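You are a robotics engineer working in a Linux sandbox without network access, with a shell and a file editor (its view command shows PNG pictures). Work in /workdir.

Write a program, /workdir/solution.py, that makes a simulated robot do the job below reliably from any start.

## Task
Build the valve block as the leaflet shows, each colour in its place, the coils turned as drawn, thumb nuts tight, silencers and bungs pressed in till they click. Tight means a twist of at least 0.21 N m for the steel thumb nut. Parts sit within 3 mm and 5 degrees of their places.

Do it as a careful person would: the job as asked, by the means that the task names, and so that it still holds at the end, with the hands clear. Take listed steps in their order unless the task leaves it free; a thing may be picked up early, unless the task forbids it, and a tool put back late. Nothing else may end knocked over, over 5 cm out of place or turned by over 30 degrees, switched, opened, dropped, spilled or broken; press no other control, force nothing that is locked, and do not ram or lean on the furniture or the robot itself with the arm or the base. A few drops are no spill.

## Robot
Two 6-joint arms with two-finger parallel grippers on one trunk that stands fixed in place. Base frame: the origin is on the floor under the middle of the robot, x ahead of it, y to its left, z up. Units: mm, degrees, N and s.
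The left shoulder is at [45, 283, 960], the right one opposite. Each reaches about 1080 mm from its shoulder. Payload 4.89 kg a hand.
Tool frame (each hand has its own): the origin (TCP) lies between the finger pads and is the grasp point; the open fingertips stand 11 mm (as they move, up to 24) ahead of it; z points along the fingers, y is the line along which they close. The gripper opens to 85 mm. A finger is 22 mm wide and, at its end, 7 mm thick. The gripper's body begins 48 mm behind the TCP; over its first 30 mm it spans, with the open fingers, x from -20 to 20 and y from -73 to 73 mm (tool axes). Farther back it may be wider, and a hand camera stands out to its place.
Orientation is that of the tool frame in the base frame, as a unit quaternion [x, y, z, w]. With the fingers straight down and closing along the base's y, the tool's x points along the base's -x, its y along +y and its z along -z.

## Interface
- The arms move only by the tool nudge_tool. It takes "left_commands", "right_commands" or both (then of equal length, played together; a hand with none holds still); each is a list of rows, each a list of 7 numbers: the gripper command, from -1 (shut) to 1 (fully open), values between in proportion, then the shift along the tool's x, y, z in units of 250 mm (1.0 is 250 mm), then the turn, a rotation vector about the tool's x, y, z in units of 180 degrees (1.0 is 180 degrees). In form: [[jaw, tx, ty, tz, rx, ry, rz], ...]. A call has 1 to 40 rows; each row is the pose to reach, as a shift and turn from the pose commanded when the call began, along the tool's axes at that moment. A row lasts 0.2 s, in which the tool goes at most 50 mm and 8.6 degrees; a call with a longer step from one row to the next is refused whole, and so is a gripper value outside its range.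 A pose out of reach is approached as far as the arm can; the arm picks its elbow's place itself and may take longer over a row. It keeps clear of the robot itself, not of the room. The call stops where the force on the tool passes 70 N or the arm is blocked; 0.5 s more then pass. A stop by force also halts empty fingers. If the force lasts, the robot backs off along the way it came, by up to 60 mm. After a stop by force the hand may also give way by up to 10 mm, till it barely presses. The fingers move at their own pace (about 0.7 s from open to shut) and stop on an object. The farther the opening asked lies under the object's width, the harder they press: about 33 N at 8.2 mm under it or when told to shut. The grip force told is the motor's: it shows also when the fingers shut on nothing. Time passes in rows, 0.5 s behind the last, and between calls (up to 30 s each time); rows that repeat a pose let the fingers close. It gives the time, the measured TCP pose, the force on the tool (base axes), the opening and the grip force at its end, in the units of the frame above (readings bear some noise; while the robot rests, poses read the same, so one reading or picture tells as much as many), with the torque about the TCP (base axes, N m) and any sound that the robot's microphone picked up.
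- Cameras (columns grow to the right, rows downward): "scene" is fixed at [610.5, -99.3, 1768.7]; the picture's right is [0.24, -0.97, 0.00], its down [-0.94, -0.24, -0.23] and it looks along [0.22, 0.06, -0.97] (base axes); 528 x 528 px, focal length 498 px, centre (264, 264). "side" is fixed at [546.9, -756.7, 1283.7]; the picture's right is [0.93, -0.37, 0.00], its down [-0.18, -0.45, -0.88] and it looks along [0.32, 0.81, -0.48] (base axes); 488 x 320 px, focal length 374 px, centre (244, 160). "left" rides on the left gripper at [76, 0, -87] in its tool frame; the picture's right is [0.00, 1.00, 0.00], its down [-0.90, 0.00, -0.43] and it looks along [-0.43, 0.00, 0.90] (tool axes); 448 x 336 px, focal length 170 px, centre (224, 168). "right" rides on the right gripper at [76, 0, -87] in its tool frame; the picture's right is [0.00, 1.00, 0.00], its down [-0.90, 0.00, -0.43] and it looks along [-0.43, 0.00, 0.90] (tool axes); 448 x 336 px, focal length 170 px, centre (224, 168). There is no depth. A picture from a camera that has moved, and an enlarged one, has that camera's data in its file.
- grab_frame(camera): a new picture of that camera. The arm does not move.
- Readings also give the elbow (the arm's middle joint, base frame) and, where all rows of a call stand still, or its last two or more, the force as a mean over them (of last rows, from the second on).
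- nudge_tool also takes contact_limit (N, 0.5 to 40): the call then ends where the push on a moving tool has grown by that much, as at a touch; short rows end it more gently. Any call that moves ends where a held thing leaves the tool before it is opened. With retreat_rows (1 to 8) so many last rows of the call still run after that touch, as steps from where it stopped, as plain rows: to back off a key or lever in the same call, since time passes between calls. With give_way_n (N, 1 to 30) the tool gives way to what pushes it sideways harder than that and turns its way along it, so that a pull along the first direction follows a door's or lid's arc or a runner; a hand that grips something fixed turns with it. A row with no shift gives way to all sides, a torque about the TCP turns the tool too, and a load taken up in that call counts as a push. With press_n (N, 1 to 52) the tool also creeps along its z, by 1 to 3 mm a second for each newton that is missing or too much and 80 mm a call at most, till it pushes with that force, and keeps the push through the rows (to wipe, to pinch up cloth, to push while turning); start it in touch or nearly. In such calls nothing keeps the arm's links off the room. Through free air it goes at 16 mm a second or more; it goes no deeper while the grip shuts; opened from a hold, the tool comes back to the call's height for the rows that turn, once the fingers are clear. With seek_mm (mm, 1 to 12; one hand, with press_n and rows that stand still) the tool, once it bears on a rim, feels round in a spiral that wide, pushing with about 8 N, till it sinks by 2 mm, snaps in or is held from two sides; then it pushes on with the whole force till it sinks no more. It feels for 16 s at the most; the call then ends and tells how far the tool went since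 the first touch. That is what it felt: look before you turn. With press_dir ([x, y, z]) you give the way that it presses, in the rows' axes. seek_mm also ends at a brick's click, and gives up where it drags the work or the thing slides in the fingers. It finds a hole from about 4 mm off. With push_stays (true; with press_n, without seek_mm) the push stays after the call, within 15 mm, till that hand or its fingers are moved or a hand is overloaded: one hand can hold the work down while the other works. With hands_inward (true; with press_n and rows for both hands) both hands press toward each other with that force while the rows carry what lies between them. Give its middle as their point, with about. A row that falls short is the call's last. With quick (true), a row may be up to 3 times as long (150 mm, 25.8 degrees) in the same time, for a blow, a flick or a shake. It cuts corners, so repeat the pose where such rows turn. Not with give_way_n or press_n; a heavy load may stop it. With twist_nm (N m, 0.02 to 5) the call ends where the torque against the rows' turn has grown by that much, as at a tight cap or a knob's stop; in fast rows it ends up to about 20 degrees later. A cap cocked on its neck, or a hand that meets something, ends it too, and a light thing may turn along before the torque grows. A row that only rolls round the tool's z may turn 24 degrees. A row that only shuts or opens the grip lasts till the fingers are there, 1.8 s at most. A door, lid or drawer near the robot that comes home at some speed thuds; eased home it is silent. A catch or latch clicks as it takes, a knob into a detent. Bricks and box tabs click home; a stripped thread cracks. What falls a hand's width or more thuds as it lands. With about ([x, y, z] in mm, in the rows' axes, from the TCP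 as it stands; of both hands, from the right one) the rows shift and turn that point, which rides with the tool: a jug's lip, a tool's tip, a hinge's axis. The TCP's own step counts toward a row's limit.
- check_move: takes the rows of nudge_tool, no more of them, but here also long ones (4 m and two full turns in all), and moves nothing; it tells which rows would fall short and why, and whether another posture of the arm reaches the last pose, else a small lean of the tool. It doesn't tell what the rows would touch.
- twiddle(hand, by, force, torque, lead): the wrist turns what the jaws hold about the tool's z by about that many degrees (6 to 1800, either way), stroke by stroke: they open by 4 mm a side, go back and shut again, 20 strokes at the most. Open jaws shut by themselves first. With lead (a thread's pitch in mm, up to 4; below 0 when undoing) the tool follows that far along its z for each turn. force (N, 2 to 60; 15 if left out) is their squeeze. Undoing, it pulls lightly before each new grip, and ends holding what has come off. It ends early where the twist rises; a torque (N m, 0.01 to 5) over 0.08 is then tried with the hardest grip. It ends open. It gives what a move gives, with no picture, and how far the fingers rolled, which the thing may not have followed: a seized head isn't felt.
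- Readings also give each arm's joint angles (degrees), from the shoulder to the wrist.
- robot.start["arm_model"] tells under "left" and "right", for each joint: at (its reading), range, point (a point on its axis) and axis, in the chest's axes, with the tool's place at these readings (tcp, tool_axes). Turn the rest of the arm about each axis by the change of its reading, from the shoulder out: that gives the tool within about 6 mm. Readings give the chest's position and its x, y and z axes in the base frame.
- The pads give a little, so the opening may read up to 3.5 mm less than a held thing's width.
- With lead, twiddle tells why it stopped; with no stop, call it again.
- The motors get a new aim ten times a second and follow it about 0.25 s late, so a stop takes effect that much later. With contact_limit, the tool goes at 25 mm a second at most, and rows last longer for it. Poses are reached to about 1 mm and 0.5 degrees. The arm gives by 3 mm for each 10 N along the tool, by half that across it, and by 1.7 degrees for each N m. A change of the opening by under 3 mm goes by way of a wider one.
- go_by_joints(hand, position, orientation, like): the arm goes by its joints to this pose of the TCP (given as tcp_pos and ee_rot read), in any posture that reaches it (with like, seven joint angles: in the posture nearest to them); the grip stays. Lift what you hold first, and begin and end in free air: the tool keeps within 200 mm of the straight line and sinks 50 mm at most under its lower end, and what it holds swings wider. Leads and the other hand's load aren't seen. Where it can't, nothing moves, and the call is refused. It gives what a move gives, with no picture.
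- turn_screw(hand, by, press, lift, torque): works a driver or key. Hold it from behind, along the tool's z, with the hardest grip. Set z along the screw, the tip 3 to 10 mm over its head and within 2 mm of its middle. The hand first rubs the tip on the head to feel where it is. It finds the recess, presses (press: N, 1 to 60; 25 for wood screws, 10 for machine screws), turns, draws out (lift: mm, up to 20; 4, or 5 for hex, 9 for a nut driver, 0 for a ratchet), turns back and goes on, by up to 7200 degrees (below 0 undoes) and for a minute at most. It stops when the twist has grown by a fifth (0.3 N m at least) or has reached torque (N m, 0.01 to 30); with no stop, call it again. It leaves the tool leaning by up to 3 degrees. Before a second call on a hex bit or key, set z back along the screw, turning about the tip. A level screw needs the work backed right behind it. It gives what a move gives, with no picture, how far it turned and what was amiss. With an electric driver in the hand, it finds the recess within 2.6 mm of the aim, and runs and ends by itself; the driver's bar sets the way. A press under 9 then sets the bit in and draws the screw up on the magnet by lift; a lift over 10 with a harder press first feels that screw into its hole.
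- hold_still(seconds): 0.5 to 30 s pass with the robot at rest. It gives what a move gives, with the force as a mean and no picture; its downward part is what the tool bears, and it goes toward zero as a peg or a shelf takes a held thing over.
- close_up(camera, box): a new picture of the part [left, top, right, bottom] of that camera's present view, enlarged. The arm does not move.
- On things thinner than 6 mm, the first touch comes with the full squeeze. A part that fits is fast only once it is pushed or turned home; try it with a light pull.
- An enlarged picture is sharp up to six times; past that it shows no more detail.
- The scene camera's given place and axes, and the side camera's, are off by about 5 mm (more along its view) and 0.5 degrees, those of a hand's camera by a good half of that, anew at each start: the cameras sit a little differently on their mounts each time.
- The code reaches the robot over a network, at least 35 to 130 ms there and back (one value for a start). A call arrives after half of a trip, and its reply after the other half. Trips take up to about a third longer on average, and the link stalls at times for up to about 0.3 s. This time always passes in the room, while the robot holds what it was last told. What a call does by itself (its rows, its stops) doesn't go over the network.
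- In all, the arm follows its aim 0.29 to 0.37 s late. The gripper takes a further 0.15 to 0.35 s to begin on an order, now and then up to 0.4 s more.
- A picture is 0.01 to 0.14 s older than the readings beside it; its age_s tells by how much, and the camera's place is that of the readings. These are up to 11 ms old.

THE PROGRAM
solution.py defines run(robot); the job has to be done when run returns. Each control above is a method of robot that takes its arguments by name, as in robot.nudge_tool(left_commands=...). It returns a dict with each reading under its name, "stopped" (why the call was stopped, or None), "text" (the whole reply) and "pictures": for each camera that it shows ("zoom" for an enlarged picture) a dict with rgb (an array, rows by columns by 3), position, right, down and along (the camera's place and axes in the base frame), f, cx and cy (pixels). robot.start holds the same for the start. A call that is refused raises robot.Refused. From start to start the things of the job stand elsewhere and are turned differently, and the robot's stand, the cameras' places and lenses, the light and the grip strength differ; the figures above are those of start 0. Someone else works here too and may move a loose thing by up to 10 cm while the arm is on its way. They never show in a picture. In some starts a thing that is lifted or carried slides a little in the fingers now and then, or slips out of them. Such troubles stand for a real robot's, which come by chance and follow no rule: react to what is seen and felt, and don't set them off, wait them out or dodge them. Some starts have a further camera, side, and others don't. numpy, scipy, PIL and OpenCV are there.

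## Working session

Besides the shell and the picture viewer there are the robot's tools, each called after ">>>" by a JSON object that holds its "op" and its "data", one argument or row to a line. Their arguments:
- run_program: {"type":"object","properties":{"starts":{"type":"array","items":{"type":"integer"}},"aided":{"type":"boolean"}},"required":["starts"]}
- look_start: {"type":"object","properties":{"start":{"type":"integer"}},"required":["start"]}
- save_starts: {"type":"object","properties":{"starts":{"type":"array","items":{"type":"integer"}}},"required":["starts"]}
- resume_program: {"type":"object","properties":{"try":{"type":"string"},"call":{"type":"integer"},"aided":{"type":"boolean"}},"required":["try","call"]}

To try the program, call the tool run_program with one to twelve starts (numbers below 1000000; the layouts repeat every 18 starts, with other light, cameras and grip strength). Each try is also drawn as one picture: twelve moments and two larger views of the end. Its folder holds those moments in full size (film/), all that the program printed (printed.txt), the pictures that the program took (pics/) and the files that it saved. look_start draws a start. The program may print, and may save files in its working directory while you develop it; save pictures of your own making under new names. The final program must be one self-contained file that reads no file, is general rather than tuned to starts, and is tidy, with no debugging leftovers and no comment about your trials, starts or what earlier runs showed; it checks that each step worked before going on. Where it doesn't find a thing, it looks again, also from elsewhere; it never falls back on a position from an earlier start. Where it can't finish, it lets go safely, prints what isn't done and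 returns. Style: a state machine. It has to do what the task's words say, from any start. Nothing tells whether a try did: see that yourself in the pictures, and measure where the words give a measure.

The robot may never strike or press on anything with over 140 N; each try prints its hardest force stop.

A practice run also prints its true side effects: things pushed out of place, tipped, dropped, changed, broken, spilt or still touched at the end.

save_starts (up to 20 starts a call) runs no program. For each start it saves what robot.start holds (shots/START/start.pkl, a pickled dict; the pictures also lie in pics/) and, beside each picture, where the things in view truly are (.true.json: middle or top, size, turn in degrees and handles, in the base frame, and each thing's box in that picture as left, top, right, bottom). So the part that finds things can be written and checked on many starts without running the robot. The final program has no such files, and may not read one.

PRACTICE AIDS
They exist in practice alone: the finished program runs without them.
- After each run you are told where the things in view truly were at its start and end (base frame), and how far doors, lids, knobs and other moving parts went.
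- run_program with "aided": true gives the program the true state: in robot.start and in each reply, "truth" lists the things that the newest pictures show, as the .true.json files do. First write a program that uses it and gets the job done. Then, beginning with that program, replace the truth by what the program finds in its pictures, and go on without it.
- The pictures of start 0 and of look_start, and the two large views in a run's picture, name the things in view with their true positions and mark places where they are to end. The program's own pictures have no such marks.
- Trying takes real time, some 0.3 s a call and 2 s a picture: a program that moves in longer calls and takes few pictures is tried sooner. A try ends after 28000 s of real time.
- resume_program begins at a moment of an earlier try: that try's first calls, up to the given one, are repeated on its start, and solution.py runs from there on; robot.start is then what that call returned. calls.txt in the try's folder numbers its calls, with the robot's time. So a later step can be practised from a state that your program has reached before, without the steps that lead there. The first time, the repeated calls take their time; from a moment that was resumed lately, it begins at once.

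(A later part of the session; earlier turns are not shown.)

>>> {"op": "run_program", "data": {
  "starts": [154,156,158,161,151,145,152,146,147,149,159,155],
  "aided": true
}}

```text
start 154: the program ran to its end; ended at 1134 s after 455 calls; force stops 0; side effects: none; picture: runs/023_start154/film.png
truly, at the start (base frame, mm): red air valve middle [551.0, 155.0, 774.0], turned 122.0 degrees; solenoid coil middle [904.0, -485.0, 753.0], turned -124.0 degrees; blue air valve middle [626.0, -90.0, 774.0], turned 74.0 degrees; solenoid coil middle [755.0, -402.0, 753.0], turned -90.0 degrees; blue air valve middle [561.0, -12.0, 774.0], turned -93.0 degrees; solenoid coil middle [1046.0, -392.0, 753.0], turned -104.0 degrees; green air valve middle [856.0, -76.0, 774.0], turned 22.0 degrees; solenoid coil middle [736.0, -289.0, 753.0], turned 37.0 degrees; yellow clamp bar middle [1049.0, -281.0, 758.0], turned -45.0 degrees; steel thumb nut middle [946.0, -106.0, 747.0], turned -54.0 degrees; steel thumb nut middle [956.0, -541.0, 747.0], turned -65.0 degrees; bronze silencer middle [660.0, 122.0, 764.0], turned -45.0 degrees; bronze silencer middle [693.0, 89.0, 764.0], turned -45.0 degrees; orange port bung middle [725.0, 57.0, 758.0], turned -45.0 degrees; orange port bung middle [758.0, 24.0, 758.0], turned -45.0 degrees
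truly, at the end (base frame, mm): red air valve middle [752.0, -140.0, 804.0], turned -45.0 degrees; solenoid coil middle [827.0, -196.0, 813.0], turned -45.0 degrees; blue air valve middle [785.0, -172.0, 804.0], turned -45.0 degrees; solenoid coil middle [795.0, -163.0, 813.0], turned -45.0 degrees; blue air valve middle [818.0, -205.0, 804.0], turned -45.0 degrees; solenoid coil middle [860.0, -229.0, 813.0], turned -45.0 degrees; green air valve middle [850.0, -238.0, 804.0], turned -45.0 degrees; solenoid coil middle [762.0, -131.0, 813.0], turned -45.0 degrees; yellow clamp bar middle [807.0, -185.0, 830.0], turned -45.0 degrees; steel thumb nut middle [881.0, -259.0, 842.0], turned 28.0 degrees; steel thumb nut middle [731.0, -109.0, 842.0], turned -130.0 degrees; bronze silencer middle [819.0, -281.0, 779.0], turned 45.0 degrees; bronze silencer middle [709.0, -171.0, 779.0], turned 61.0 degrees; orange port bung middle [745.0, -208.0, 772.0], turned 46.0 degrees; orange port bung middle [782.0, -245.0, 772.0], turned 0.0 degrees
[#455] fitted 15 t 1134.2 real 1485

start 156: the program ran to its end; ended at 1115 s after 449 calls; force stops 0; side effects: none; picture: runs/023_start156/film.png
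truly, at the start (base frame, mm): red air valve middle [849.0, -108.0, 774.0], turned 65.0 degrees; solenoid coil middle [968.0, -136.0, 753.0], turned -21.0 degrees; blue air valve middle [655.0, -64.0, 774.0], turned -64.0 degrees; solenoid coil middle [881.0, -204.0, 753.0], turned 45.0 degrees; blue air valve middle [915.0, -25.0, 774.0], turned 15.0 degrees; solenoid coil middle [821.0, -407.0, 753.0], turned 22.0 degrees; green air valve middle [476.0, 27.0, 774.0], turned -53.0 degrees; solenoid coil middle [887.0, -502.0, 753.0], turned -151.0 degrees; yellow clamp bar middle [1049.0, -281.0, 758.0], turned -45.0 degrees; steel thumb nut middle [1010.0, -384.0, 747.0], turned 153.0 degrees; steel thumb nut middle [753.0, -289.0, 747.0], turned -52.0 degrees; bronze silencer middle [660.0, 122.0, 764.0], turned -45.0 degrees; bronze silencer middle [693.0, 89.0, 764.0], turned -45.0 degrees; orange port bung middle [725.0, 57.0, 758.0], turned -45.0 degrees; orange port bung middle [758.0, 24.0, 758.0], turned -45.0 degrees
truly, at the end (base frame, mm): red air valve middle [752.0, -140.0, 804.0], turned -45.0 degrees; solenoid coil middle [860.0, -229.0, 813.0], turned -44.0 degrees; blue air valve middle [785.0, -172.0, 804.0], turned -45.0 degrees; solenoid coil middle [794.0, -163.0, 813.0], turned -45.0 degrees; blue air valve middle [817.0, -205.0, 804.0], turned -45.0 degrees; solenoid coil middle [761.0, -131.0, 813.0], turned -45.0 degrees; green air valve middle [850.0, -238.0, 804.0], turned -46.0 degrees; solenoid coil middle [826.0, -196.0, 813.0], turned -45.0 degrees; yellow clamp bar middle [807.0, -184.0, 830.0], turned -45.0 degrees; steel thumb nut middle [881.0, -259.0, 842.0], turned -127.0 degrees; steel thumb nut middle [731.0, -109.0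, 842.0], turned 130.0 degrees; bronze silencer middle [709.0, -171.0, 779.0], turned -15.0 degrees; bronze silencer middle [819.0, -281.0, 779.0], turned 29.0 degrees; orange port bung middle [745.0, -208.0, 772.0], turned -165.0 degrees; orange port bung middle [782.0, -245.0, 772.0], turned 30.0 degrees
[#449] fitted 15 t 1115.2 real 1544

start 158: the program ran to its end; ended at 1207 s after 501 calls; force stops 0; side effects: none; picture: runs/023_start158/film.png
truly, at the start (base frame, mm): red air valve middle [587.0, -153.0, 774.0], turned 78.0 degrees; solenoid coil middle [1112.0, -218.0, 753.0], turned -42.0 degrees; blue air valve middle [838.0, -87.0, 774.0], turned 93.0 degrees; solenoid coil middle [746.0, -333.0, 753.0], turned -41.0 degrees; blue air valve middle [678.0, -266.0, 774.0], turned 24.0 degrees; solenoid coil middle [877.0, -426.0, 753.0], turned 178.0 degrees; green air valve middle [766.0, 234.0, 774.0], turned -99.0 degrees; solenoid coil middle [957.0, -328.0, 753.0], turned -129.0 degrees; yellow clamp bar middle [1049.0, -281.0, 758.0], turned -45.0 degrees; steel thumb nut middle [905.0, -181.0, 747.0], turned 111.0 degrees; steel thumb nut middle [976.0, -486.0, 747.0], turned -91.0 degrees; bronze silencer middle [660.0, 122.0, 764.0], turned -45.0 degrees; bronze silencer middle [693.0, 89.0, 764.0], turned -45.0 degrees; orange port bung middle [725.0, 57.0, 758.0], turned -45.0 degrees; orange port bung middle [758.0, 24.0, 758.0], turned -45.0 degrees
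truly, at the end (base frame, mm): red air valve middle [752.0, -140.0, 804.0], turned -45.0 degrees; solenoid coil middle [859.0, -228.0, 813.0], turned -45.0 degrees; blue air valve middle [817.0, -205.0, 804.0], turned -46.0 degrees; solenoid coil middle [761.0, -131.0, 813.0], turned -46.0 degrees; blue air valve middle [785.0, -172.0, 804.0], turned -45.0 degrees; solenoid coil middle [794.0, -163.0, 813.0], turned -45.0 degrees; green air valve middle [850.0, -237.0, 804.0], turned -45.0 degrees; solenoid coil middle [827.0, -196.0, 813.0], turned -45.0 degrees; yellow clamp bar middle [806.0, -184.0, 830.0], turned -45.0 degrees; steel thumb nut middle [731.0, -109.0, 842.0], turned 1.0 degrees; steel thumb nut middle [881.0, -259.0, 842.0], turned 145.0 degrees; bronze silencer middle [819.0, -281.0, 779.0], turned 0.0 degrees; bronze silencer middle [709.0, -171.0, 779.0], turned 44.0 degrees; orange port bung middle [745.0, -208.0, 772.0], turned -105.0 degrees; orange port bung middle [782.0, -245.0, 772.0], turned 76.0 degrees
[#193] GRASP: the coil is not in the fingers
[#255] GRASP: the coil is not seen between the fingers
[#501] fitted 15 t 1207.2 real 1629

start 161: the program ran to its end; ended at 1097 s after 448 calls; force stops 0; side effects: none; picture: runs/023_start161/film.png
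truly, at the start (base frame, mm): red air valve middle [403.0, -28.0, 774.0], turned 50.0 degrees; solenoid coil middle [763.0, -436.0, 753.0], turned 144.0 degrees; blue air valve middle [769.0, -126.0, 774.0], turned -14.0 degrees; solenoid coil middle [841.0, -547.0, 753.0], turned 139.0 degrees; blue air valve middle [600.0, -334.0, 774.0], turned -157.0 degrees; solenoid coil middle [1083.0, -510.0, 753.0], turned -29.0 degrees; green air valve middle [757.0, 75.0, 774.0], turned 22.0 degrees; solenoid coil middle [940.0, -443.0, 753.0], turned 143.0 degrees; yellow clamp bar middle [978.0, -351.0, 758.0], turned -45.0 degrees; steel thumb nut middle [906.0, -184.0, 747.0], turned -32.0 degrees; steel thumb nut middle [889.0, -413.0, 747.0], turned -66.0 degrees; bronze silencer middle [590.0, 51.0, 764.0], turned -45.0 degrees; bronze silencer middle [622.0, 18.0, 764.0], turned -45.0 degrees; orange port bung middle [655.0, -14.0, 758.0], turned -45.0 degrees; orange port bung middle [687.0, -47.0, 758.0], turned -45.0 degrees
truly, at the end (base frame, mm): red air valve middle [682.0, -211.0, 804.0], turned -45.0 degrees; solenoid coil middle [690.0, -202.0, 813.0], turned -45.0 degrees; blue air valve middle [714.0, -243.0, 804.0], turned -45.0 degrees; solenoid coil middle [756.0, -266.0, 813.0], turned -45.0 degrees; blue air valve middle [747.0, -276.0, 804.0], turned -45.0 degrees; solenoid coil middle [788.0, -299.0, 813.0], turned -45.0 degrees; green air valve middle [779.0, -308.0, 804.0], turned -45.0 degrees; solenoid coil middle [724.0, -234.0, 813.0], turned -44.0 degrees; yellow clamp bar middle [736.0, -255.0, 830.0], turned -45.0 degrees; steel thumb nut middle [810.0, -330.0, 842.0], turned -155.0 degrees; steel thumb nut middle [660.0,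 -180.0, 842.0], turned -152.0 degrees; bronze silencer middle [748.0, -352.0, 779.0], turned 15.0 degrees; bronze silencer middle [638.0, -242.0, 779.0], turned 60.0 degrees; orange port bung middle [675.0, -279.0, 772.0], turned -89.0 degrees; orange port bung middle [711.0, -315.0, 772.0], turned 0.0 degrees
[#448] fitted 15 t 1096.4 real 1589

start 151: the program ran to its end; ended at 1166 s after 477 calls; force stops 0; side effects: none; picture: runs/023_start151/film.png
truly, at the start (base frame, mm): red air valve middle [669.0, 342.0, 774.0], turned 178.0 degrees; solenoid coil middle [1042.0, 71.0, 753.0], turned -12.0 degrees; blue air valve middle [794.0, 7.0, 774.0], turned 143.0 degrees; solenoid coil middle [747.0, 359.0, 753.0], turned -162.0 degrees; blue air valve middle [814.0, 296.0, 774.0], turned -163.0 degrees; solenoid coil middle [751.0, 283.0, 753.0], turned -90.0 degrees; green air valve middle [691.0, 84.0, 774.0], turned -91.0 degrees; solenoid coil middle [893.0, 348.0, 753.0], turned 127.0 degrees; yellow clamp bar middle [990.0, 293.0, 758.0], turned 0.0 degrees; steel thumb nut middle [1067.0, 353.0, 747.0], turned -43.0 degrees; steel thumb nut middle [881.0, 71.0, 747.0], turned 2.0 degrees; bronze silencer middle [431.0, 303.0, 764.0], turned 0.0 degrees; bronze silencer middle [477.0, 303.0, 764.0], turned 0.0 degrees; orange port bung middle [523.0, 303.0, 758.0], turned 0.0 degrees; orange port bung middle [569.0, 303.0, 758.0], turned 0.0 degrees; valve block leaflet middle [749.0, 511.0, 873.0], turned 0.0 degrees
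truly, at the end (base frame, mm): red air valve middle [681.0, 182.0, 804.0], turned 0.0 degrees; solenoid coil middle [820.0, 196.0, 813.0], turned 0.0 degrees; blue air valve middle [727.0, 182.0, 804.0], turned 0.0 degrees; solenoid coil middle [773.0, 195.0, 813.0], turned -1.0 degrees; blue air valve middle [773.0, 182.0, 804.0], turned 0.0 degrees; solenoid coil middle [681.0, 196.0, 813.0], turned -1.0 degrees; green air valve middle [819.0, 183.0, 804.0], turned -1.0 degrees; solenoid coil middle [727.0, 196.0, 813.0], turned 0.0 degrees; yellow clamp bar middle [751.0, 189.0, 830.0], turned 0.0 degrees; steel thumb nut middle [856.0, 190.0, 842.0], turned -70.0 degrees; steel thumb nut middle [644.0, 190.0, 842.0], turned 143.0 degrees; bronze silencer middle [672.0, 130.0, 779.0], turned 89.0 degrees; bronze silencer middle [828.0, 130.0, 778.0], turned 165.0 degrees; orange port bung middle [724.0, 130.0, 772.0], turned -16.0 degrees; orange port bung middle [776.0, 130.0, 772.0], turned 16.0 degrees
[#477] fitted 15 t 1165.9 real 1546

start 145: the program ran to its end; ended at 1203 s after 510 calls; force stops 0; side effects: none; picture: runs/023_start145/film.png
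truly, at the start (base frame, mm): red air valve middle [684.0, 84.0, 774.0], turned -153.0 degrees; solenoid coil middle [1001.0, -177.0, 753.0], turned -63.0 degrees; blue air valve middle [936.0, -14.0, 774.0], turned -97.0 degrees; solenoid coil middle [709.0, -89.0, 753.0], turned 129.0 degrees; blue air valve middle [822.0, 245.0, 774.0], turned 115.0 degrees; solenoid coil middle [1025.0, -345.0, 753.0], turned -38.0 degrees; green air valve middle [839.0, 171.0, 774.0], turned -117.0 degrees; solenoid coil middle [709.0, -288.0, 753.0], turned 60.0 degrees; yellow clamp bar middle [943.0, -290.0, 758.0], turned -90.0 degrees; steel thumb nut middle [829.0, -366.0, 747.0], turned 179.0 degrees; steel thumb nut middle [772.0, -427.0, 747.0], turned 91.0 degrees; bronze silencer middle [953.0, 269.0, 764.0], turned -90.0 degrees; bronze silencer middle [953.0, 223.0, 764.0], turned -90.0 degrees; orange port bung middle [953.0, 177.0, 758.0], turned -90.0 degrees; orange port bung middle [953.0, 131.0, 758.0], turned -90.0 degrees
truly, at the end (base frame, mm): red air valve middle [833.0, 19.0, 804.0], turned -90.0 degrees; solenoid coil middle [846.0, -118.0, 813.0], turned -89.0 degrees; blue air valve middle [833.0, -72.0, 804.0], turned -90.0 degrees; solenoid coil middle [845.0, 19.0, 813.0], turned -90.0 degrees; blue air valve middle [833.0, -27.0, 804.0], turned -90.0 degrees; solenoid coil middle [846.0, -72.0, 813.0], turned -90.0 degrees; green air valve middle [833.0, -119.0, 804.0], turned -90.0 degrees; solenoid coil middle [847.0, -27.0, 813.0], turned -90.0 degrees; yellow clamp bar middle [840.0, -49.0, 830.0], turned -90.0 degrees; steel thumb nut middle [840.0, 56.0, 842.0], turned 76.0 degrees; steel thumb nut middle [840.0, -156.0, 842.0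], turned 91.0 degrees; bronze silencer middle [781.0, 28.0, 779.0], turned -48.0 degrees; bronze silencer middle [780.0, -128.0, 779.0], turned -100.0 degrees; orange port bung middle [780.0, -24.0, 772.0], turned -59.0 degrees; orange port bung middle [780.0, -76.0, 772.0], turned -90.0 degrees
[#312] CARRY: the right arm stopped short: stopped in row 10 (right hand): the held thing left the tool; the commanded pose is now the measured one
[#510] fitted 15 t 1203.3 real 1620

start 152: the program ran to its end; ended at 1164 s after 503 calls; force stops 0; side effects: none; picture: runs/023_start152/film.png
truly, at the start (base frame, mm): red air valve middle [844.0, 320.0, 774.0], turned 136.0 degrees; solenoid coil middle [1002.0, -25.0, 753.0], turned 2.0 degrees; blue air valve middle [693.0, -170.0, 774.0], turned 102.0 degrees; solenoid coil middle [658.0, -362.0, 753.0], turned -112.0 degrees; blue air valve middle [710.0, -93.0, 774.0], turned 106.0 degrees; solenoid coil middle [761.0, -247.0, 753.0], turned -59.0 degrees; green air valve middle [721.0, 185.0, 774.0], turned -54.0 degrees; solenoid coil middle [837.0, -446.0, 753.0], turned 36.0 degrees; yellow clamp bar middle [943.0, -340.0, 758.0], turned -90.0 degrees; steel thumb nut middle [646.0, -292.0, 747.0], turned 82.0 degrees; steel thumb nut middle [763.0, -322.0, 747.0], turned 21.0 degrees; bronze silencer middle [953.0, 219.0, 764.0], turned -90.0 degrees; bronze silencer middle [953.0, 173.0, 764.0], turned -90.0 degrees; orange port bung middle [953.0, 127.0, 758.0], turned -90.0 degrees; orange port bung middle [953.0, 81.0, 758.0], turned -90.0 degrees
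truly, at the end (base frame, mm): red air valve middle [833.0, -31.0, 804.0], turned -90.0 degrees; solenoid coil middle [846.0, -168.0, 813.0], turned -90.0 degrees; blue air valve middle [833.0, -123.0, 804.0], turned -90.0 degrees; solenoid coil middle [845.0, -32.0, 813.0], turned -90.0 degrees; blue air valve middle [833.0, -77.0, 804.0], turned -90.0 degrees; solenoid coil middle [846.0, -122.0, 813.0], turned -91.0 degrees; green air valve middle [833.0, -169.0, 804.0], turned -90.0 degrees; solenoid coil middle [846.0, -76.0, 813.0], turned -90.0 degrees; yellow clamp bar middle [840.0, -101.0, 830.0], turned -90.0 degrees; steel thumb nut middle [840.0, -206.0, 842.0], turned -3.0 degrees; steel thumb nut middle [840.0, 6.0, 842.0], turned -95.0 degrees; bronze silencer middle [780.0, -178.0, 779.0], turned -106.0 degrees; bronze silencer middle [780.0, -22.0, 779.0], turned -76.0 degrees; orange port bung middle [780.0, -74.0, 772.0], turned -31.0 degrees; orange port bung middle [780.0, -126.0, 772.0], turned -90.0 degrees
[#91] CARRY: the right arm stopped short: stopped in row 17 (right hand): the held thing left the tool; the commanded pose is now the measured one
[#291] CARRY: the right arm stopped short: stopped in row 4 (right hand): the held thing left the tool; the commanded pose is now the measured one
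[#503] fitted 15 t 1164.2 real 1505

start 146: the program ran to its end; ended at 1126 s after 451 calls; force stops 0; side effects: none; picture: runs/023_start146/film.png
truly, at the start (base frame, mm): red air valve middle [887.0, 320.0, 774.0], turned -56.0 degrees; solenoid coil middle [936.0, -21.0, 753.0], turned 147.0 degrees; blue air valve middle [685.0, 302.0, 774.0], turned 32.0 degrees; solenoid coil middle [679.0, -3.0, 753.0], turned -133.0 degrees; blue air valve middle [807.0, 155.0, 774.0], turned 105.0 degrees; solenoid coil middle [840.0, -352.0, 753.0], turned 77.0 degrees; green air valve middle [850.0, 229.0, 774.0], turned 99.0 degrees; solenoid coil middle [655.0, -246.0, 753.0], turned -126.0 degrees; yellow clamp bar middle [943.0, -290.0, 758.0], turned -90.0 degrees; steel thumb nut middle [710.0, -133.0, 747.0], turned 98.0 degrees; steel thumb nut middle [854.0, -238.0, 747.0], turned -7.0 degrees; bronze silencer middle [953.0, 269.0, 764.0], turned -90.0 degrees; bronze silencer middle [953.0, 223.0, 764.0], turned -90.0 degrees; orange port bung middle [953.0, 177.0, 758.0], turned -90.0 degrees; orange port bung middle [953.0, 131.0, 758.0], turned -90.0 degrees
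truly, at the end (base frame, mm): red air valve middle [833.0, 19.0, 804.0], turned -90.0 degrees; solenoid coil middle [846.0, -119.0, 813.0], turned -90.0 degrees; blue air valve middle [833.0, -27.0, 804.0], turned -90.0 degrees; solenoid coil middle [846.0, 19.0, 813.0], turned -90.0 degrees; blue air valve middle [833.0, -73.0, 804.0], turned -90.0 degrees; solenoid coil middle [846.0, -74.0, 813.0], turned -89.0 degrees; green air valve middle [833.0, -119.0, 804.0], turned -89.0 degrees; solenoid coil middle [846.0, -28.0, 813.0], turned -90.0 degrees; yellow clamp bar middle [840.0, -51.0, 830.0], turned 90.0 degrees; steel thumb nut middle [840.0, 56.0, 842.0], turned -12.0 degrees; steel thumb nut middle [840.0, -156.0, 842.0], turned -179.0 degrees; bronze silencer middle [780.0, -128.0, 779.0], turned -77.0 degrees; bronze silencer middle [780.0, 28.0, 779.0], turned -119.0 degrees; orange port bung middle [780.0, -24.0, 772.0], turned -46.0 degrees; orange port bung middle [780.0, -76.0, 772.0], turned -46.0 degrees
[#451] fitted 15 t 1125.9 real 1508

start 147: the program ran to its end; ended at 1107 s after 459 calls; force stops 0; side effects: none; picture: runs/023_start147/film.png
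truly, at the start (base frame, mm): red air valve middle [684.0, 34.0, 774.0], turned 8.0 degrees; solenoid coil middle [971.0, -46.0, 753.0], turned -135.0 degrees; blue air valve middle [655.0, 232.0, 774.0], turned -136.0 degrees; solenoid coil middle [687.0, -35.0, 753.0], turned 176.0 degrees; blue air valve middle [881.0, 32.0, 774.0], turned -174.0 degrees; solenoid coil middle [760.0, -289.0, 753.0], turned -123.0 degrees; green air valve middle [699.0, -97.0, 774.0], turned 111.0 degrees; solenoid coil middle [893.0, -89.0, 753.0], turned -33.0 degrees; yellow clamp bar middle [943.0, -290.0, 758.0], turned -90.0 degrees; steel thumb nut middle [701.0, -160.0, 747.0], turned 170.0 degrees; steel thumb nut middle [823.0, -418.0, 747.0], turned -73.0 degrees; bronze silencer middle [953.0, 269.0, 764.0], turned -90.0 degrees; bronze silencer middle [953.0, 223.0, 764.0], turned -90.0 degrees; orange port bung middle [953.0, 177.0, 758.0], turned -90.0 degrees; orange port bung middle [953.0, 131.0, 758.0], turned -90.0 degrees; blue plug middle [820.0, -573.0, 763.0], turned 90.0 degrees
truly, at the end (base frame, mm): red air valve middle [833.0, 19.0, 804.0], turned -90.0 degrees; solenoid coil middle [846.0, -119.0, 813.0], turned -90.0 degrees; blue air valve middle [833.0, -27.0, 804.0], turned -90.0 degrees; solenoid coil middle [845.0, -26.0, 813.0], turned -90.0 degrees; blue air valve middle [833.0, -72.0, 804.0], turned -90.0 degrees; solenoid coil middle [845.0, 19.0, 813.0], turned -89.0 degrees; green air valve middle [833.0, -119.0, 804.0], turned -90.0 degrees; solenoid coil middle [846.0, -72.0, 813.0], turned -90.0 degrees; yellow clamp bar middle [840.0, -51.0, 830.0], turned 90.0 degrees; steel thumb nut middle [840.0, 56.0, 842.0], turned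 38.0 degrees; steel thumb nut middle [840.0, -156.0, 842.0], turned 157.0 degrees; bronze silencer middle [780.0, 28.0, 778.0], turned -45.0 degrees; bronze silencer middle [780.0, -128.0, 779.0], turned -46.0 degrees; orange port bung middle [780.0, -24.0, 772.0], turned -61.0 degrees; orange port bung middle [780.0, -76.0, 772.0], turned -76.0 degrees
[#459] fitted 15 t 1107.2 real 1491

start 149: the program ran to its end; ended at 1172 s after 510 calls; force stops 0; side effects: none; picture: runs/023_start149/film.png
truly, at the start (base frame, mm): red air valve middle [1038.0, 372.0, 774.0], turned -103.0 degrees; solenoid coil middle [993.0, 66.0, 753.0], turned 0.0 degrees; blue air valve middle [728.0, 21.0, 774.0], turned -27.0 degrees; solenoid coil middle [650.0, -11.0, 753.0], turned -98.0 degrees; blue air valve middle [735.0, 297.0, 774.0], turned -37.0 degrees; solenoid coil middle [659.0, -175.0, 753.0], turned -154.0 degrees; green air valve middle [823.0, 221.0, 774.0], turned -24.0 degrees; solenoid coil middle [976.0, -53.0, 753.0], turned -33.0 degrees; yellow clamp bar middle [943.0, -240.0, 758.0], turned -90.0 degrees; steel thumb nut middle [874.0, -297.0, 747.0], turned -76.0 degrees; steel thumb nut middle [887.0, -433.0, 747.0], turned -156.0 degrees; bronze silencer middle [953.0, 319.0, 764.0], turned -90.0 degrees; bronze silencer middle [953.0, 273.0, 764.0], turned -90.0 degrees; orange port bung middle [953.0, 227.0, 758.0], turned -90.0 degrees; orange port bung middle [953.0, 181.0, 758.0], turned -90.0 degrees; blue plug middle [820.0, -523.0, 763.0], turned 90.0 degrees
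truly, at the end (base frame, mm): red air valve middle [833.0, 69.0, 804.0], turned -90.0 degrees; solenoid coil middle [846.0, -68.0, 813.0], turned -90.0 degrees; blue air valve middle [833.0, -23.0, 804.0], turned -90.0 degrees; solenoid coil middle [846.0, 24.0, 813.0], turned -90.0 degrees; blue air valve middle [833.0, 23.0, 804.0], turned -90.0 degrees; solenoid coil middle [846.0, 68.0, 813.0], turned -90.0 degrees; green air valve middle [833.0, -69.0, 804.0], turned -90.0 degrees; solenoid coil middle [846.0, -22.0, 813.0], turned -91.0 degrees; yellow clamp bar middle [840.0, -1.0, 830.0], turned -90.0 degrees; steel thumb nut middle [840.0, 106.0, 842.0], turned -145.0 degrees; steel thumb nut middle [840.0, -106.0, 842.0], turned -167.0 degrees; bronze silencer middle [780.0, -78.0, 779.0], turned -120.0 degrees; bronze silencer middle [780.0, 78.0, 779.0], turned -46.0 degrees; orange port bung middle [780.0, 26.0, 772.0], turned -60.0 degrees; orange port bung middle [780.0, -26.0, 772.0], turned -90.0 degrees
[#510] fitted 15 t 1172.3 real 1492

start 159: the program ran to its end; ended at 1126 s after 445 calls; force stops 0; side effects: none; picture: runs/023_start159/film.png
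truly, at the start (base frame, mm): red air valve middle [812.0, 317.0, 774.0], turned -41.0 degrees; solenoid coil middle [833.0, -531.0, 753.0], turned 101.0 degrees; blue air valve middle [726.0, -171.0, 774.0], turned 131.0 degrees; solenoid coil middle [768.0, -381.0, 753.0], turned 100.0 degrees; blue air valve middle [939.0, -146.0, 774.0], turned 65.0 degrees; solenoid coil middle [731.0, -262.0, 753.0], turned 99.0 degrees; green air valve middle [772.0, 87.0, 774.0], turned -86.0 degrees; solenoid coil middle [837.0, -478.0, 753.0], turned 0.0 degrees; yellow clamp bar middle [943.0, -340.0, 758.0], turned -90.0 degrees; steel thumb nut middle [870.0, -317.0, 747.0], turned 109.0 degrees; steel thumb nut middle [766.0, -446.0, 747.0], turned 93.0 degrees; bronze silencer middle [953.0, 219.0, 764.0], turned -90.0 degrees; bronze silencer middle [953.0, 173.0, 764.0], turned -90.0 degrees; orange port bung middle [953.0, 127.0, 758.0], turned -90.0 degrees; orange port bung middle [953.0, 81.0, 758.0], turned -90.0 degrees
truly, at the end (base frame, mm): red air valve middle [833.0, -31.0, 804.0], turned -90.0 degrees; solenoid coil middle [845.0, -77.0, 813.0], turned -90.0 degrees; blue air valve middle [833.0, -123.0, 804.0], turned -90.0 degrees; solenoid coil middle [845.0, -31.0, 813.0], turned -90.0 degrees; blue air valve middle [833.0, -77.0, 804.0], turned -90.0 degrees; solenoid coil middle [845.0, -123.0, 813.0], turned -89.0 degrees; green air valve middle [833.0, -169.0, 804.0], turned -91.0 degrees; solenoid coil middle [846.0, -169.0, 813.0], turned -90.0 degrees; yellow clamp bar middle [839.0, -100.0, 830.0], turned -90.0 degrees; steel thumb nut middle [840.0, -206.0, 842.0], turned -18.0 degrees; steel thumb nut middle [840.0, 6.0, 842.0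], turned 175.0 degrees; bronze silencer middle [780.0, -22.0, 779.0], turned -30.0 degrees; bronze silencer middle [780.0, -178.0, 778.0], turned -121.0 degrees; orange port bung middle [780.0, -126.0, 772.0], turned -16.0 degrees; orange port bung middle [780.0, -74.0, 772.0], turned -60.0 degrees
[#224] GRASP: the coil is not in the fingers
[#445] fitted 15 t 1125.9 real 1497

start 155: the program ran to its end; ended at 1166 s after 502 calls; force stops 0; side effects: none; picture: runs/023_start155/film.png
truly, at the start (base frame, mm): red air valve middle [945.0, 79.0, 774.0], turned 164.0 degrees; solenoid coil middle [744.0, -211.0, 753.0], turned 63.0 degrees; blue air valve middle [1078.0, 205.0, 774.0], turned 60.0 degrees; solenoid coil middle [865.0, -317.0, 753.0], turned 145.0 degrees; blue air valve middle [910.0, 415.0, 774.0], turned -57.0 degrees; solenoid coil middle [727.0, 123.0, 753.0], turned -149.0 degrees; green air valve middle [757.0, 191.0, 774.0], turned 157.0 degrees; solenoid coil middle [849.0, -186.0, 753.0], turned 150.0 degrees; yellow clamp bar middle [943.0, -240.0, 758.0], turned -90.0 degrees; steel thumb nut middle [876.0, -415.0, 747.0], turned -127.0 degrees; steel thumb nut middle [935.0, -11.0, 747.0], turned -122.0 degrees; bronze silencer middle [953.0, 319.0, 764.0], turned -90.0 degrees; bronze silencer middle [953.0, 273.0, 764.0], turned -90.0 degrees; orange port bung middle [953.0, 227.0, 758.0], turned -90.0 degrees; orange port bung middle [953.0, 181.0, 758.0], turned -90.0 degrees
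truly, at the end (base frame, mm): red air valve middle [833.0, 69.0, 804.0], turned -90.0 degrees; solenoid coil middle [846.0, -68.0, 813.0], turned -90.0 degrees; blue air valve middle [833.0, -23.0, 804.0], turned -90.0 degrees; solenoid coil middle [846.0, 22.0, 813.0], turned -90.0 degrees; blue air valve middle [833.0, 23.0, 804.0], turned -90.0 degrees; solenoid coil middle [846.0, 69.0, 813.0], turned -90.0 degrees; green air valve middle [833.0, -69.0, 804.0], turned -90.0 degrees; solenoid coil middle [846.0, -24.0, 813.0], turned -90.0 degrees; yellow clamp bar middle [840.0, 0.0, 830.0], turned -90.0 degrees; steel thumb nut middle [840.0, 106.0, 842.0], turned -165.0 degrees; steel thumb nut middle [840.0, -106.0, 842.0], turned 96.0 degrees; bronze silencer middle [780.0, -78.0, 779.0], turned -60.0 degrees; bronze silencer middle [780.0, 78.0, 779.0], turned -106.0 degrees; orange port bung middle [780.0, 26.0, 772.0], turned -60.0 degrees; orange port bung middle [780.0, -26.0, 772.0], turned -89.0 degrees
[#502] fitted 15 t 1166.1 real 1521
```

```bash
cd /workdir; cat tools/lg.sh; bash tools/lg.sh 023_start158 186 196 220; echo ......; bash tools/lg.sh 023_start158 246 260 220; echo ......;  bash tools/lg.sh 023_start159 217 226 220
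```

```text
#!/bin/bash
# lg.sh run from to
grep -v -E '^(Traceback|  File|    try: show|  *~~~|TypeError: <lambda|$)' /workdir/runs/$1/log.txt | awk -v a=$2 -v b=$3 '{ if (match($0,/#[0-9]+/)) n=substr($0,RSTART+1,RLENGTH-1)+0; if (n>=a && n<=b) print }' | grep -v go_by | sed -e 's/the force on the tool changed by as much as was asked.*/TOUCH/' -e "s/{'contact_limit': 4.5}/CL/" -e 's/  */ /g' -e 's/, /,/g' | cut -c1-${4:-190}
 #186 nudge r 4 t325 [760.1,-129.9,888.0] F [0.4,0.4,1.0] w 51.7 
 #187 nudge r 12 t328 [877.3,-425.0,888.6] F [-0.3,0.4,0.7] w 51.7 
 #189 nudge r 4 t330 [877.0,-425.5,842.9] F [-0.4,-0.9,0.5] w 51.4 
 #190 pic right
 truth [877.0,-426.0,753.0] 178.0 0 [740.0,766.0]
 see coil [ 876.7 -419. 753.5] 177.9 tilt 0 0.95 0.86 True
== GRASP #190 t330 real 549 coil right w42 tilt 0/0 cost 0.4 [ 876.7 -419. 740.5] [ 789.3 -167. 800.5] [ 0. 6. 28.2]
 #191 nudge r 3 t332 [876.9,-425.5,837.9] F [1.5,0.0,-0.7] w 51.4 
 #192 nudge r 19 t337 [876.8,-425.3,769.0] F [0.2,-0.3,0.1] w 51.4 CL 
 #193 nudge r 1 t338 [876.8,-425.3,769.0] F [0.7,-0.1,-0.3] w 0.2 
>>> GRASP: the coil is not in the fingers
== RECOVER #193 t338 real 556
 #194 nudge r 1 t340 [876.8,-425.3,769.0] F [-0.5,0.2,-0.4] w 51.9 
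== SURVEY #194 t340 real 557
 #195 nudge r 7 t342 [876.3,-426.5,886.9] F [0.1,-0.6,-0.1] w 51.9 
 #196 nudge r 16 t346 [329.4,-330.5,1059.8] F [0.6,-0.1,-0.1] w 51.9 
......
 #246 nudge r 5 t440 [827.0,-197.9,888.8] F [0.5,-0.1,-0.9] w 51.5 
 #247 nudge r 20 t445 [1054.8,-217.1,895.6] F [0.0,-0.1,0.2] w 51.5 
 #248 nudge r 5 t447 [1092.3,-231.6,889.3] F [-0.1,0.2,-0.5] w 51.5 
 #250 nudge r 4 t449 [1093.4,-231.6,843.5] F [-0.1,0.5,-0.6] w 42.1 
 #251 pic right
 truth [1112.0,-218.0,753.0] -42.0 0 [740.0,766.0]
 see coil [1107.5 -222.1 753.5] -42.1 tilt 0 0.95 0.86 True
== GRASP #251 t449 real 688 coil right w33 tilt 52/52 cost 16.4 [1107.5 -222.1 740.5] [530.6 -53.2 740.5] [ -4.6 -17.1 28.6]
 #252 nudge r 3 t454 [1092.6,-232.2,838.8] F [-0.9,-0.1,-0.3] w 42.1 
 #253 nudge r 19 t458 [1092.2,-231.6,769.4] F [-0.5,0.2,0.8] w 42.1 CL 
 #254 nudge r 1 t460 [1092.2,-231.6,769.6] F [-0.7,-0.3,0.8] w 26.1 
 #255 pic right
 truth [1115.0,-217.0,753.0] -57.0 0 [740.0,766.0]
 gripped NONE
>>> GRASP: the coil is not seen between the fingers
== RECOVER #255 t460 real 698
 #256 nudge r 1 t462 [1092.2,-231.6,769.5] F [0.1,-0.8,-1.0] w 42.2 
== SURVEY #256 t462 real 699
 #257 nudge r 8 t464 [1091.8,-233.8,889.5] F [-0.1,-1.0,0.0] w 42.2 
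 #258 nudge r 20 t469 [652.5,-312.6,975.8] F [-1.4,0.3,0.1] w 42.2 
 #259 nudge r 13 t472 [330.2,-331.4,1059.3] F [0.0,0.5,0.1] w 42.2 
......
 #217 nudge r 20 t414 [748.3,-241.7,888.8] F [0.2,-0.5,-0.4] w 51.1 
 #218 nudge r 3 t416 [729.9,-262.0,888.3] F [0.2,-0.2,-1.2] w 51.1 
 #220 nudge r 4 t419 [730.5,-262.4,842.2] F [0.0,0.2,0.1] w 51.1 
 #221 pic right
 truth [731.0,-262.0,753.0] 99.0 0 [740.0,766.0]
 see coil [ 736.5 -261.5 753.3] 98.3 tilt 0 0.86 0.90 True
== GRASP #221 t419 real 631 coil right w42 tilt 0/0 cost 0.0 [ 736.5 -261.5 740.3] [ 839.2 -123.4 800.4] [ 0. 6. 28.2]
 #222 nudge r 3 t421 [731.3,-261.6,838.4] F [0.8,0.1,0.5] w 51.1 
 #223 nudge r 19 t426 [730.5,-261.9,769.2] F [1.4,0.2,0.2] w 51.1 CL 
 #224 nudge r 1 t427 [730.5,-261.9,769.2] F [-0.6,0.0,-0.3] w 0.0 
>>> GRASP: the coil is not in the fingers
== RECOVER #224 t427 real 639
 #225 nudge r 1 t429 [730.4,-261.9,769.2] F [-0.1,0.0,0.6] w 51.7 
== SURVEY #225 t429 real 640
 #226 nudge r 7 t432 [729.6,-262.8,887.5] F [0.8,-0.2,-0.2] w 51.7 
```

```bash
cd /workdir && cat src/z_debug.py | head -140; cat tools/common.py
```

```text
# ======================= development only =======================
import pickle, time, traceback, sys, io, base64, zlib
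np.set_printoptions(suppress=True, linewidth=200, precision=1)
_D = dict(n=0, calls=0, t=0, t0=time.time(), job=None, pics=[], truth=None)
_SHAPES = {'BLOCK': BLOCK, 'RACK': RACK, 'CRADLE': CRADLE, 'LEAFLET': LEAFLET, **{'s' + k.name: k.shape for k in KINDS}, **{'k' + k.name: k for k in KINDS}}


class _P(pickle.Pickler):
    def persistent_id(self, o):
        if isinstance(o, _Spy): return 'robot'
        if isinstance(o, type) and o.__module__ == __name__: return 'c' + o.__name__
        for n, v in _SHAPES.items():
            if o is v: return n


def _plain(o):
    """object graph -> plain data"""
    memo = {}
    def f(o):
        if isinstance(o, _Spy): return ('@robot',)
        for n, v in _SHAPES.items():
            if o is v: return ('@shape', n)
        if isinstance(o, list): return [f(x) for x in o]
        if isinstance(o, tuple): return ('@tuple', [f(x) for x in o])
        if isinstance(o, (Job, Arm, Camera, Cell, Part, Transfer, Grasp, Solid, Hunt)):
            if id(o) in memo: return ('@ref', memo[id(o)])
            memo[id(o)] = n = len(memo)
            d = {k: v for k, v in vars(o).items() if k not in ('skin',)}
            if 'frame' in d and isinstance(d['frame'], dict): d['frame'] = dict(d['frame'], rgb=np.zeros_like(d['frame']['rgb']))
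            if d.get('room') is not None: d['room'] = d['room'].clip(0, 255).astype(np.uint8)
            return ('@obj', n, type(o).__name__, {k: f(v) for k, v in d.items()})
        return o
    return zlib.compress(pickle.dumps(f(o)))


def _restore(blob, robot):
    memo = {}
    def f(o):
        if isinstance(o, list): return [f(x) for x in o]
        if isinstance(o, tuple):
            if o[0] == '@robot': return robot
            if o[0] == '@shape': return _SHAPES[o[1]]
            if o[0] == '@tuple': return tuple(f(x) for x in o[1])
            if o[0] == '@ref': return memo[o[1]]
            c = globals()[o[2]]; x = memo[o[1]] = c.__new__(c)
            x.__dict__.update({k: f(v) for k, v in o[3].items()}); return x
        return o
    return f(pickle.loads(zlib.decompress(blob)))


def _log(*a):
    with open('log.txt', 'a') as f: print(*a, file=f)


def _six(p): return np.r_[p[:3, 3], rotation_vector(p)]


class _Spy:
    def __init__(s, r): s.r = r; s.start = r.start; s.Refused = r.Refused
    def __getattr__(s, name):
        def call(**k):
            try: r = getattr(s.r, name)(**k)
            finally: _D['calls'] += 1
            _D['t'] = r.get('t', _D['t'])
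            if name in ('close_up', 'grab_frame'):
                p = dict(next(iter(r['pictures'].values()))); n = _D['calls']; j = _D['job']
                arm = j and next((a for a in j.arms if a.name == k['camera']), None)
                p.update(cam=k['camera'], truth=r.get('truth'), n=n, state=_D.get('state'), job=_plain(j) if j else None)
                with open('pics.pkl', 'ab') as f: pickle.dump(p, f)
                _log('   #%d pic %s' % (n, k['camera']))
                if r.get('truth') and j and j.transfer.part and arm:
                    nm = j.part.kind.name.split()
                    ts = [t for t in r['truth'] if nm[0] in t['name'] and nm[-1] in t['name']]
                    if ts:
                        t = min(ts, key=lambda t: np.linalg.norm(t['centre'] - arm.pose[:3, 3])); _log('      truth', t['centre'], t['yaw'], t['tilt'], t['foot_top_z'])
            else:
                h = k.get('hand') or ('left' if 'left_commands' in k else 'right')
                extra = [l[:150] for l in r['text'].split('\n') if not l.startswith(('left_', 'right_', 'chest', 't:', 'left joints', 'right joints'))]
                opts = {a: b for a, b in k.items() if a in ('contact_limit', 'press_n', 'seek_mm', 'by', 'torque')}
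                _log('   #%d %s %s %s t%.0f' % (_D['calls'], name[:5], h[0], len(k.get(h + '_commands', '')), r['t']), r[h + '_tcp_pos'], 'F', r[h + '_force'], 'w', r[h + '_grip_width'], opts or '', extra or '')
            return r
        return call


def _wrap(name, show):
    f = globals()[name]
    def g(*a, **k):
        r = f(*a, **k)
        try: show(r, *a, **k)
        except Exception: _log(traceback.format_exc())
        return r
    globals()[name] = g


_wrap('identify_lying', lambda r, *a: r.score > 0.9 and _log('      see', r.kind.name, r.centre, '%.1f tilt %.0f  %.2f %.2f' % (yaw_of(r.pose), tilt_of(r.pose), r.colours, r.edges), r.sure))
_wrap('identify_perched', lambda r, *a: _log('      perched', r.kind.name, r.centre, '%.1f tilt %.0f  %.2f %.2f' % (yaw_of(r.pose), tilt_of(r.pose), r.colours, r.edges), r.sure))
_wrap('fit_hand_camera', lambda r, p, b: _log('      cam', _six(r[0]).round(2).tolist(), 'block', _six(r[1]).round(2).tolist()))
_wrap('locate_in_hand', lambda r, p, k, e, pads: _log('      held NONE') if r is None else _log('      held', _six(inverse(pads) @ r @ inverse(e) @ pads), 'share %.2f' % EdgeMatch(p, k.shape, r, .8).share(r), 'off goal', _six(inverse(_D['job'].goal) @ r)))
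_wrap('locate_gripped', lambda r, p, k, e, o: _log('      gripped NONE') if r is None else _log('      gripped', _six(inverse(e) @ r), 'share %.2f' % EdgeMatch(p, k.shape, r, .9, o).share(r)))
_wrap('label_evidence', lambda r, *a: _log('      label %.2f' % r))
_wrap('refine', lambda r, p, sh, pose, *a, **k: _D.get('state') in ('CHECK_SEAT', 'INSPECT') and _log('      seat' if _D['state'] != 'INSPECT' else '      final', _six(inverse(pose) @ r[0]), '%.2f' % r[1]))
_print = print


def print(*a, **k):
    if 'file' in k: return _print(*a, **k)
    _log('>>>', *a)
    if sys.exc_info()[0] not in (None, Setback): _print(traceback.format_exc()[-300:])
    if not str(a[0]).startswith('Fitted'): _print('[#%d]' % _D['calls'], *(str(x)[:160] for x in a))


def run(robot):
    spy = _Spy(robot)
    try:
        if _RESUME:
            job = _restore(base64.b64decode(_RESUME[1]), spy); state = State[_RESUME[0]]; _D['calls'] = _RESUME[2]
        else:
            job = Job(spy); state = State.FIND_BLOCK
        _D['job'] = job
        while state is not State.DONE:
            t = job.transfer; _D['state'] = state.name
            _log('== %s #%d t%.0f real %.0f' % (state.name, _D['calls'], _D['t'], time.time() - _D['t0']),
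                 *(['%s %s w%d tilt %.0f/%.0f cost %.1f' % (t.part.kind.name, t.arm.name, t.grasp.width, 180 - tilt_of(t.source @ t.tool), 180 - tilt_of(t.goal @ t.tool), t.cost), t.source[:3, 3], t.goal[:3, 3], t.tool[:3, 3]] if t.arm and state.name in ('APPROACH', 'GRASP') else []))
            with open('states.pkl', 'ab') as f: pickle.dump((state.name, _D['calls'], _plain(job)), f)
            state = _hook(job, state) or job.advance(state)
        print('fitted', len(job.cell.fitted), 't', _D['t'], 'real', round(time.time() - _D['t0']))
    except Exception:
        _print(traceback.format_exc())


_RESUME = None
def _hook(job, state): return None
import pickle,glob,time,sys,json,os
for f in sorted(glob.glob('/workdir/src/[a-g]_*.py')): exec(compile(open(f).read(),f,'exec'))
np.set_printoptions(suppress=True,linewidth=200,precision=2)
NAMES={'red air valve':VALVES['red'],'blue air valve':VALVES['blue'],'green air valve':VALVES['green'],'solenoid coil':COIL,'yellow clamp bar':BAR,'steel thumb nut':NUT,'bronze silencer':SILENCER,'orange port bung':BUNG}
BYNAME={k.name:k for k in KINDS}
def truepose(t):
    k=NAMES[t['name']]; mid=(k.corners.min(0)+k.corners.max(0))/2
    return shift(*t['centre'][:2],t['foot_top_z'][0])@turn(z=t['yaw'])@shift(-mid[0],-mid[1],0)
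def trueblock(s):
    s%=18
    x,y,a=(840,-50,-90) if s in(1,2,3) else (840,-100,-90) if s in(8,15) else (806,-184,-45) if s in(10,12,14) else (735,-254,-45) if s==17 else (750,190,0) if s==7 else (840,0,-90)
    return shift(x,y,740)@turn(z=a)
def draw(im,pic,shape,pose,col=(255,0,255)):
    eye=apply(inverse(pose),pic.eye)
    p=np.concatenate([s.outline(eye,2/pic.scale(pose[:3,3]))[0] for s in shape])
    if len(p):
      for u in pic.project(apply(pose,p[cast(shape,eye,p-eye)[0]>.997])): cv2.circle(im,tuple(np.round(u).clip(-9,9999).astype(int)),0,col,-1)
    return im
def crop(pic,im,P,mm=45,px=110):
    c=pic.project(P); s=pic.scale(P)*mm*2/px
    M=np.array([[s,0,c[0]-s*px/2],[0,s,c[1]-s*px/2]])
    return cv2.warpAffine(im,M,(px,px),flags=cv2.INTER_LINEAR|cv2.WARP_INVERSE_MAP)
def sheet(ims,n,out='/tmp/a.png'):
    ims=list(ims)
    while len(ims)%n: ims.append(ims[0]*0)
    cv2.imwrite(out,np.vstack([np.hstack(ims[i:i+n]) for i in range(0,len(ims),n)])[:,:,::-1])
def label(im,t,y=10):
    cv2.putText(im,t,(1,y),cv2.FONT_HERSHEY_SIMPLEX,.36,(0,0,0),2); cv2.putText(im,t,(1,y),cv2.FONT_HERSHEY_SIMPLEX,.36,(255,255,0),1); return im
class Still:
    def __init__(s,n): s.start=pickle.load(open(f'/workdir/shots/{n}/start.pkl','rb'))
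    def hold_still(s,**k): return s.start
    def grab_frame(s,**k): return s.start
exec(open('/workdir/src/z_debug.py').read().split('def _log')[0].replace("class _P(","class _Spy: pass\nclass _P("))
np.set_printoptions(suppress=True,linewidth=200,precision=2)
def stream(run,name='pics.pkl'):
    f=open(glob.glob(f'/workdir/runs/{run}/{name}')[0],'rb')
    try:
        while 1: yield pickle.load(f)
    except EOFError: pass
def picof(p):
    j=_restore(p['job'],None); cam=[c for c in j.cameras+[a.camera for a in j.arms] if c.name==p['cam']][0]
    return j,Picture(p,cam.correction,cam.tint,cam.screens())
def getpic(run,n):
    for p in stream(run):
        if p['n']==n: return picof(p)
def getjob(run,n,state=None):
    for s,c,b in stream(run,'states.pkl'):
        if c==n and state in(None,s): return _restore(b,None)
def u8(pic,g=1): return (255*(pic.rgb/255)**g).astype(np.uint8).copy()
def showfit(pic,shape,pose,others=(),mm=35,px=300,window=1,g=.7):
    P=apply(pose,shape[0].centre); im=crop(pic,u8(pic,g),P,mm,px); m=EdgeMatch(pic,shape,pose,window,others)
    if m.expected<1: return im
    ok=(np.abs(m.errors(inverse(pic.pose)@pose))<m.tolerance)&(m.found>0); s=pic.scale(P)*mm*2/px
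    for u,o in zip((pic.project(apply(pose,m.points))-pic.project(P))/s+px/2,ok): cv2.circle(im,tuple(np.round(u).astype(int)),1,(0,255,0) if o else (255,0,0),-1)
    return label(im,'%.2f'%m.share(pose),px-4)
_restore0=_restore
def _restore(b,r):
    j=_restore0(b,r)
    if j.cell is not None and getattr(j.cell,'charted',None) is None: j.cell.charted=j.cell.surface
    if j.cell is not None and not hasattr(j.cell,"decoys"): j.cell.decoys=[]
    return j
```

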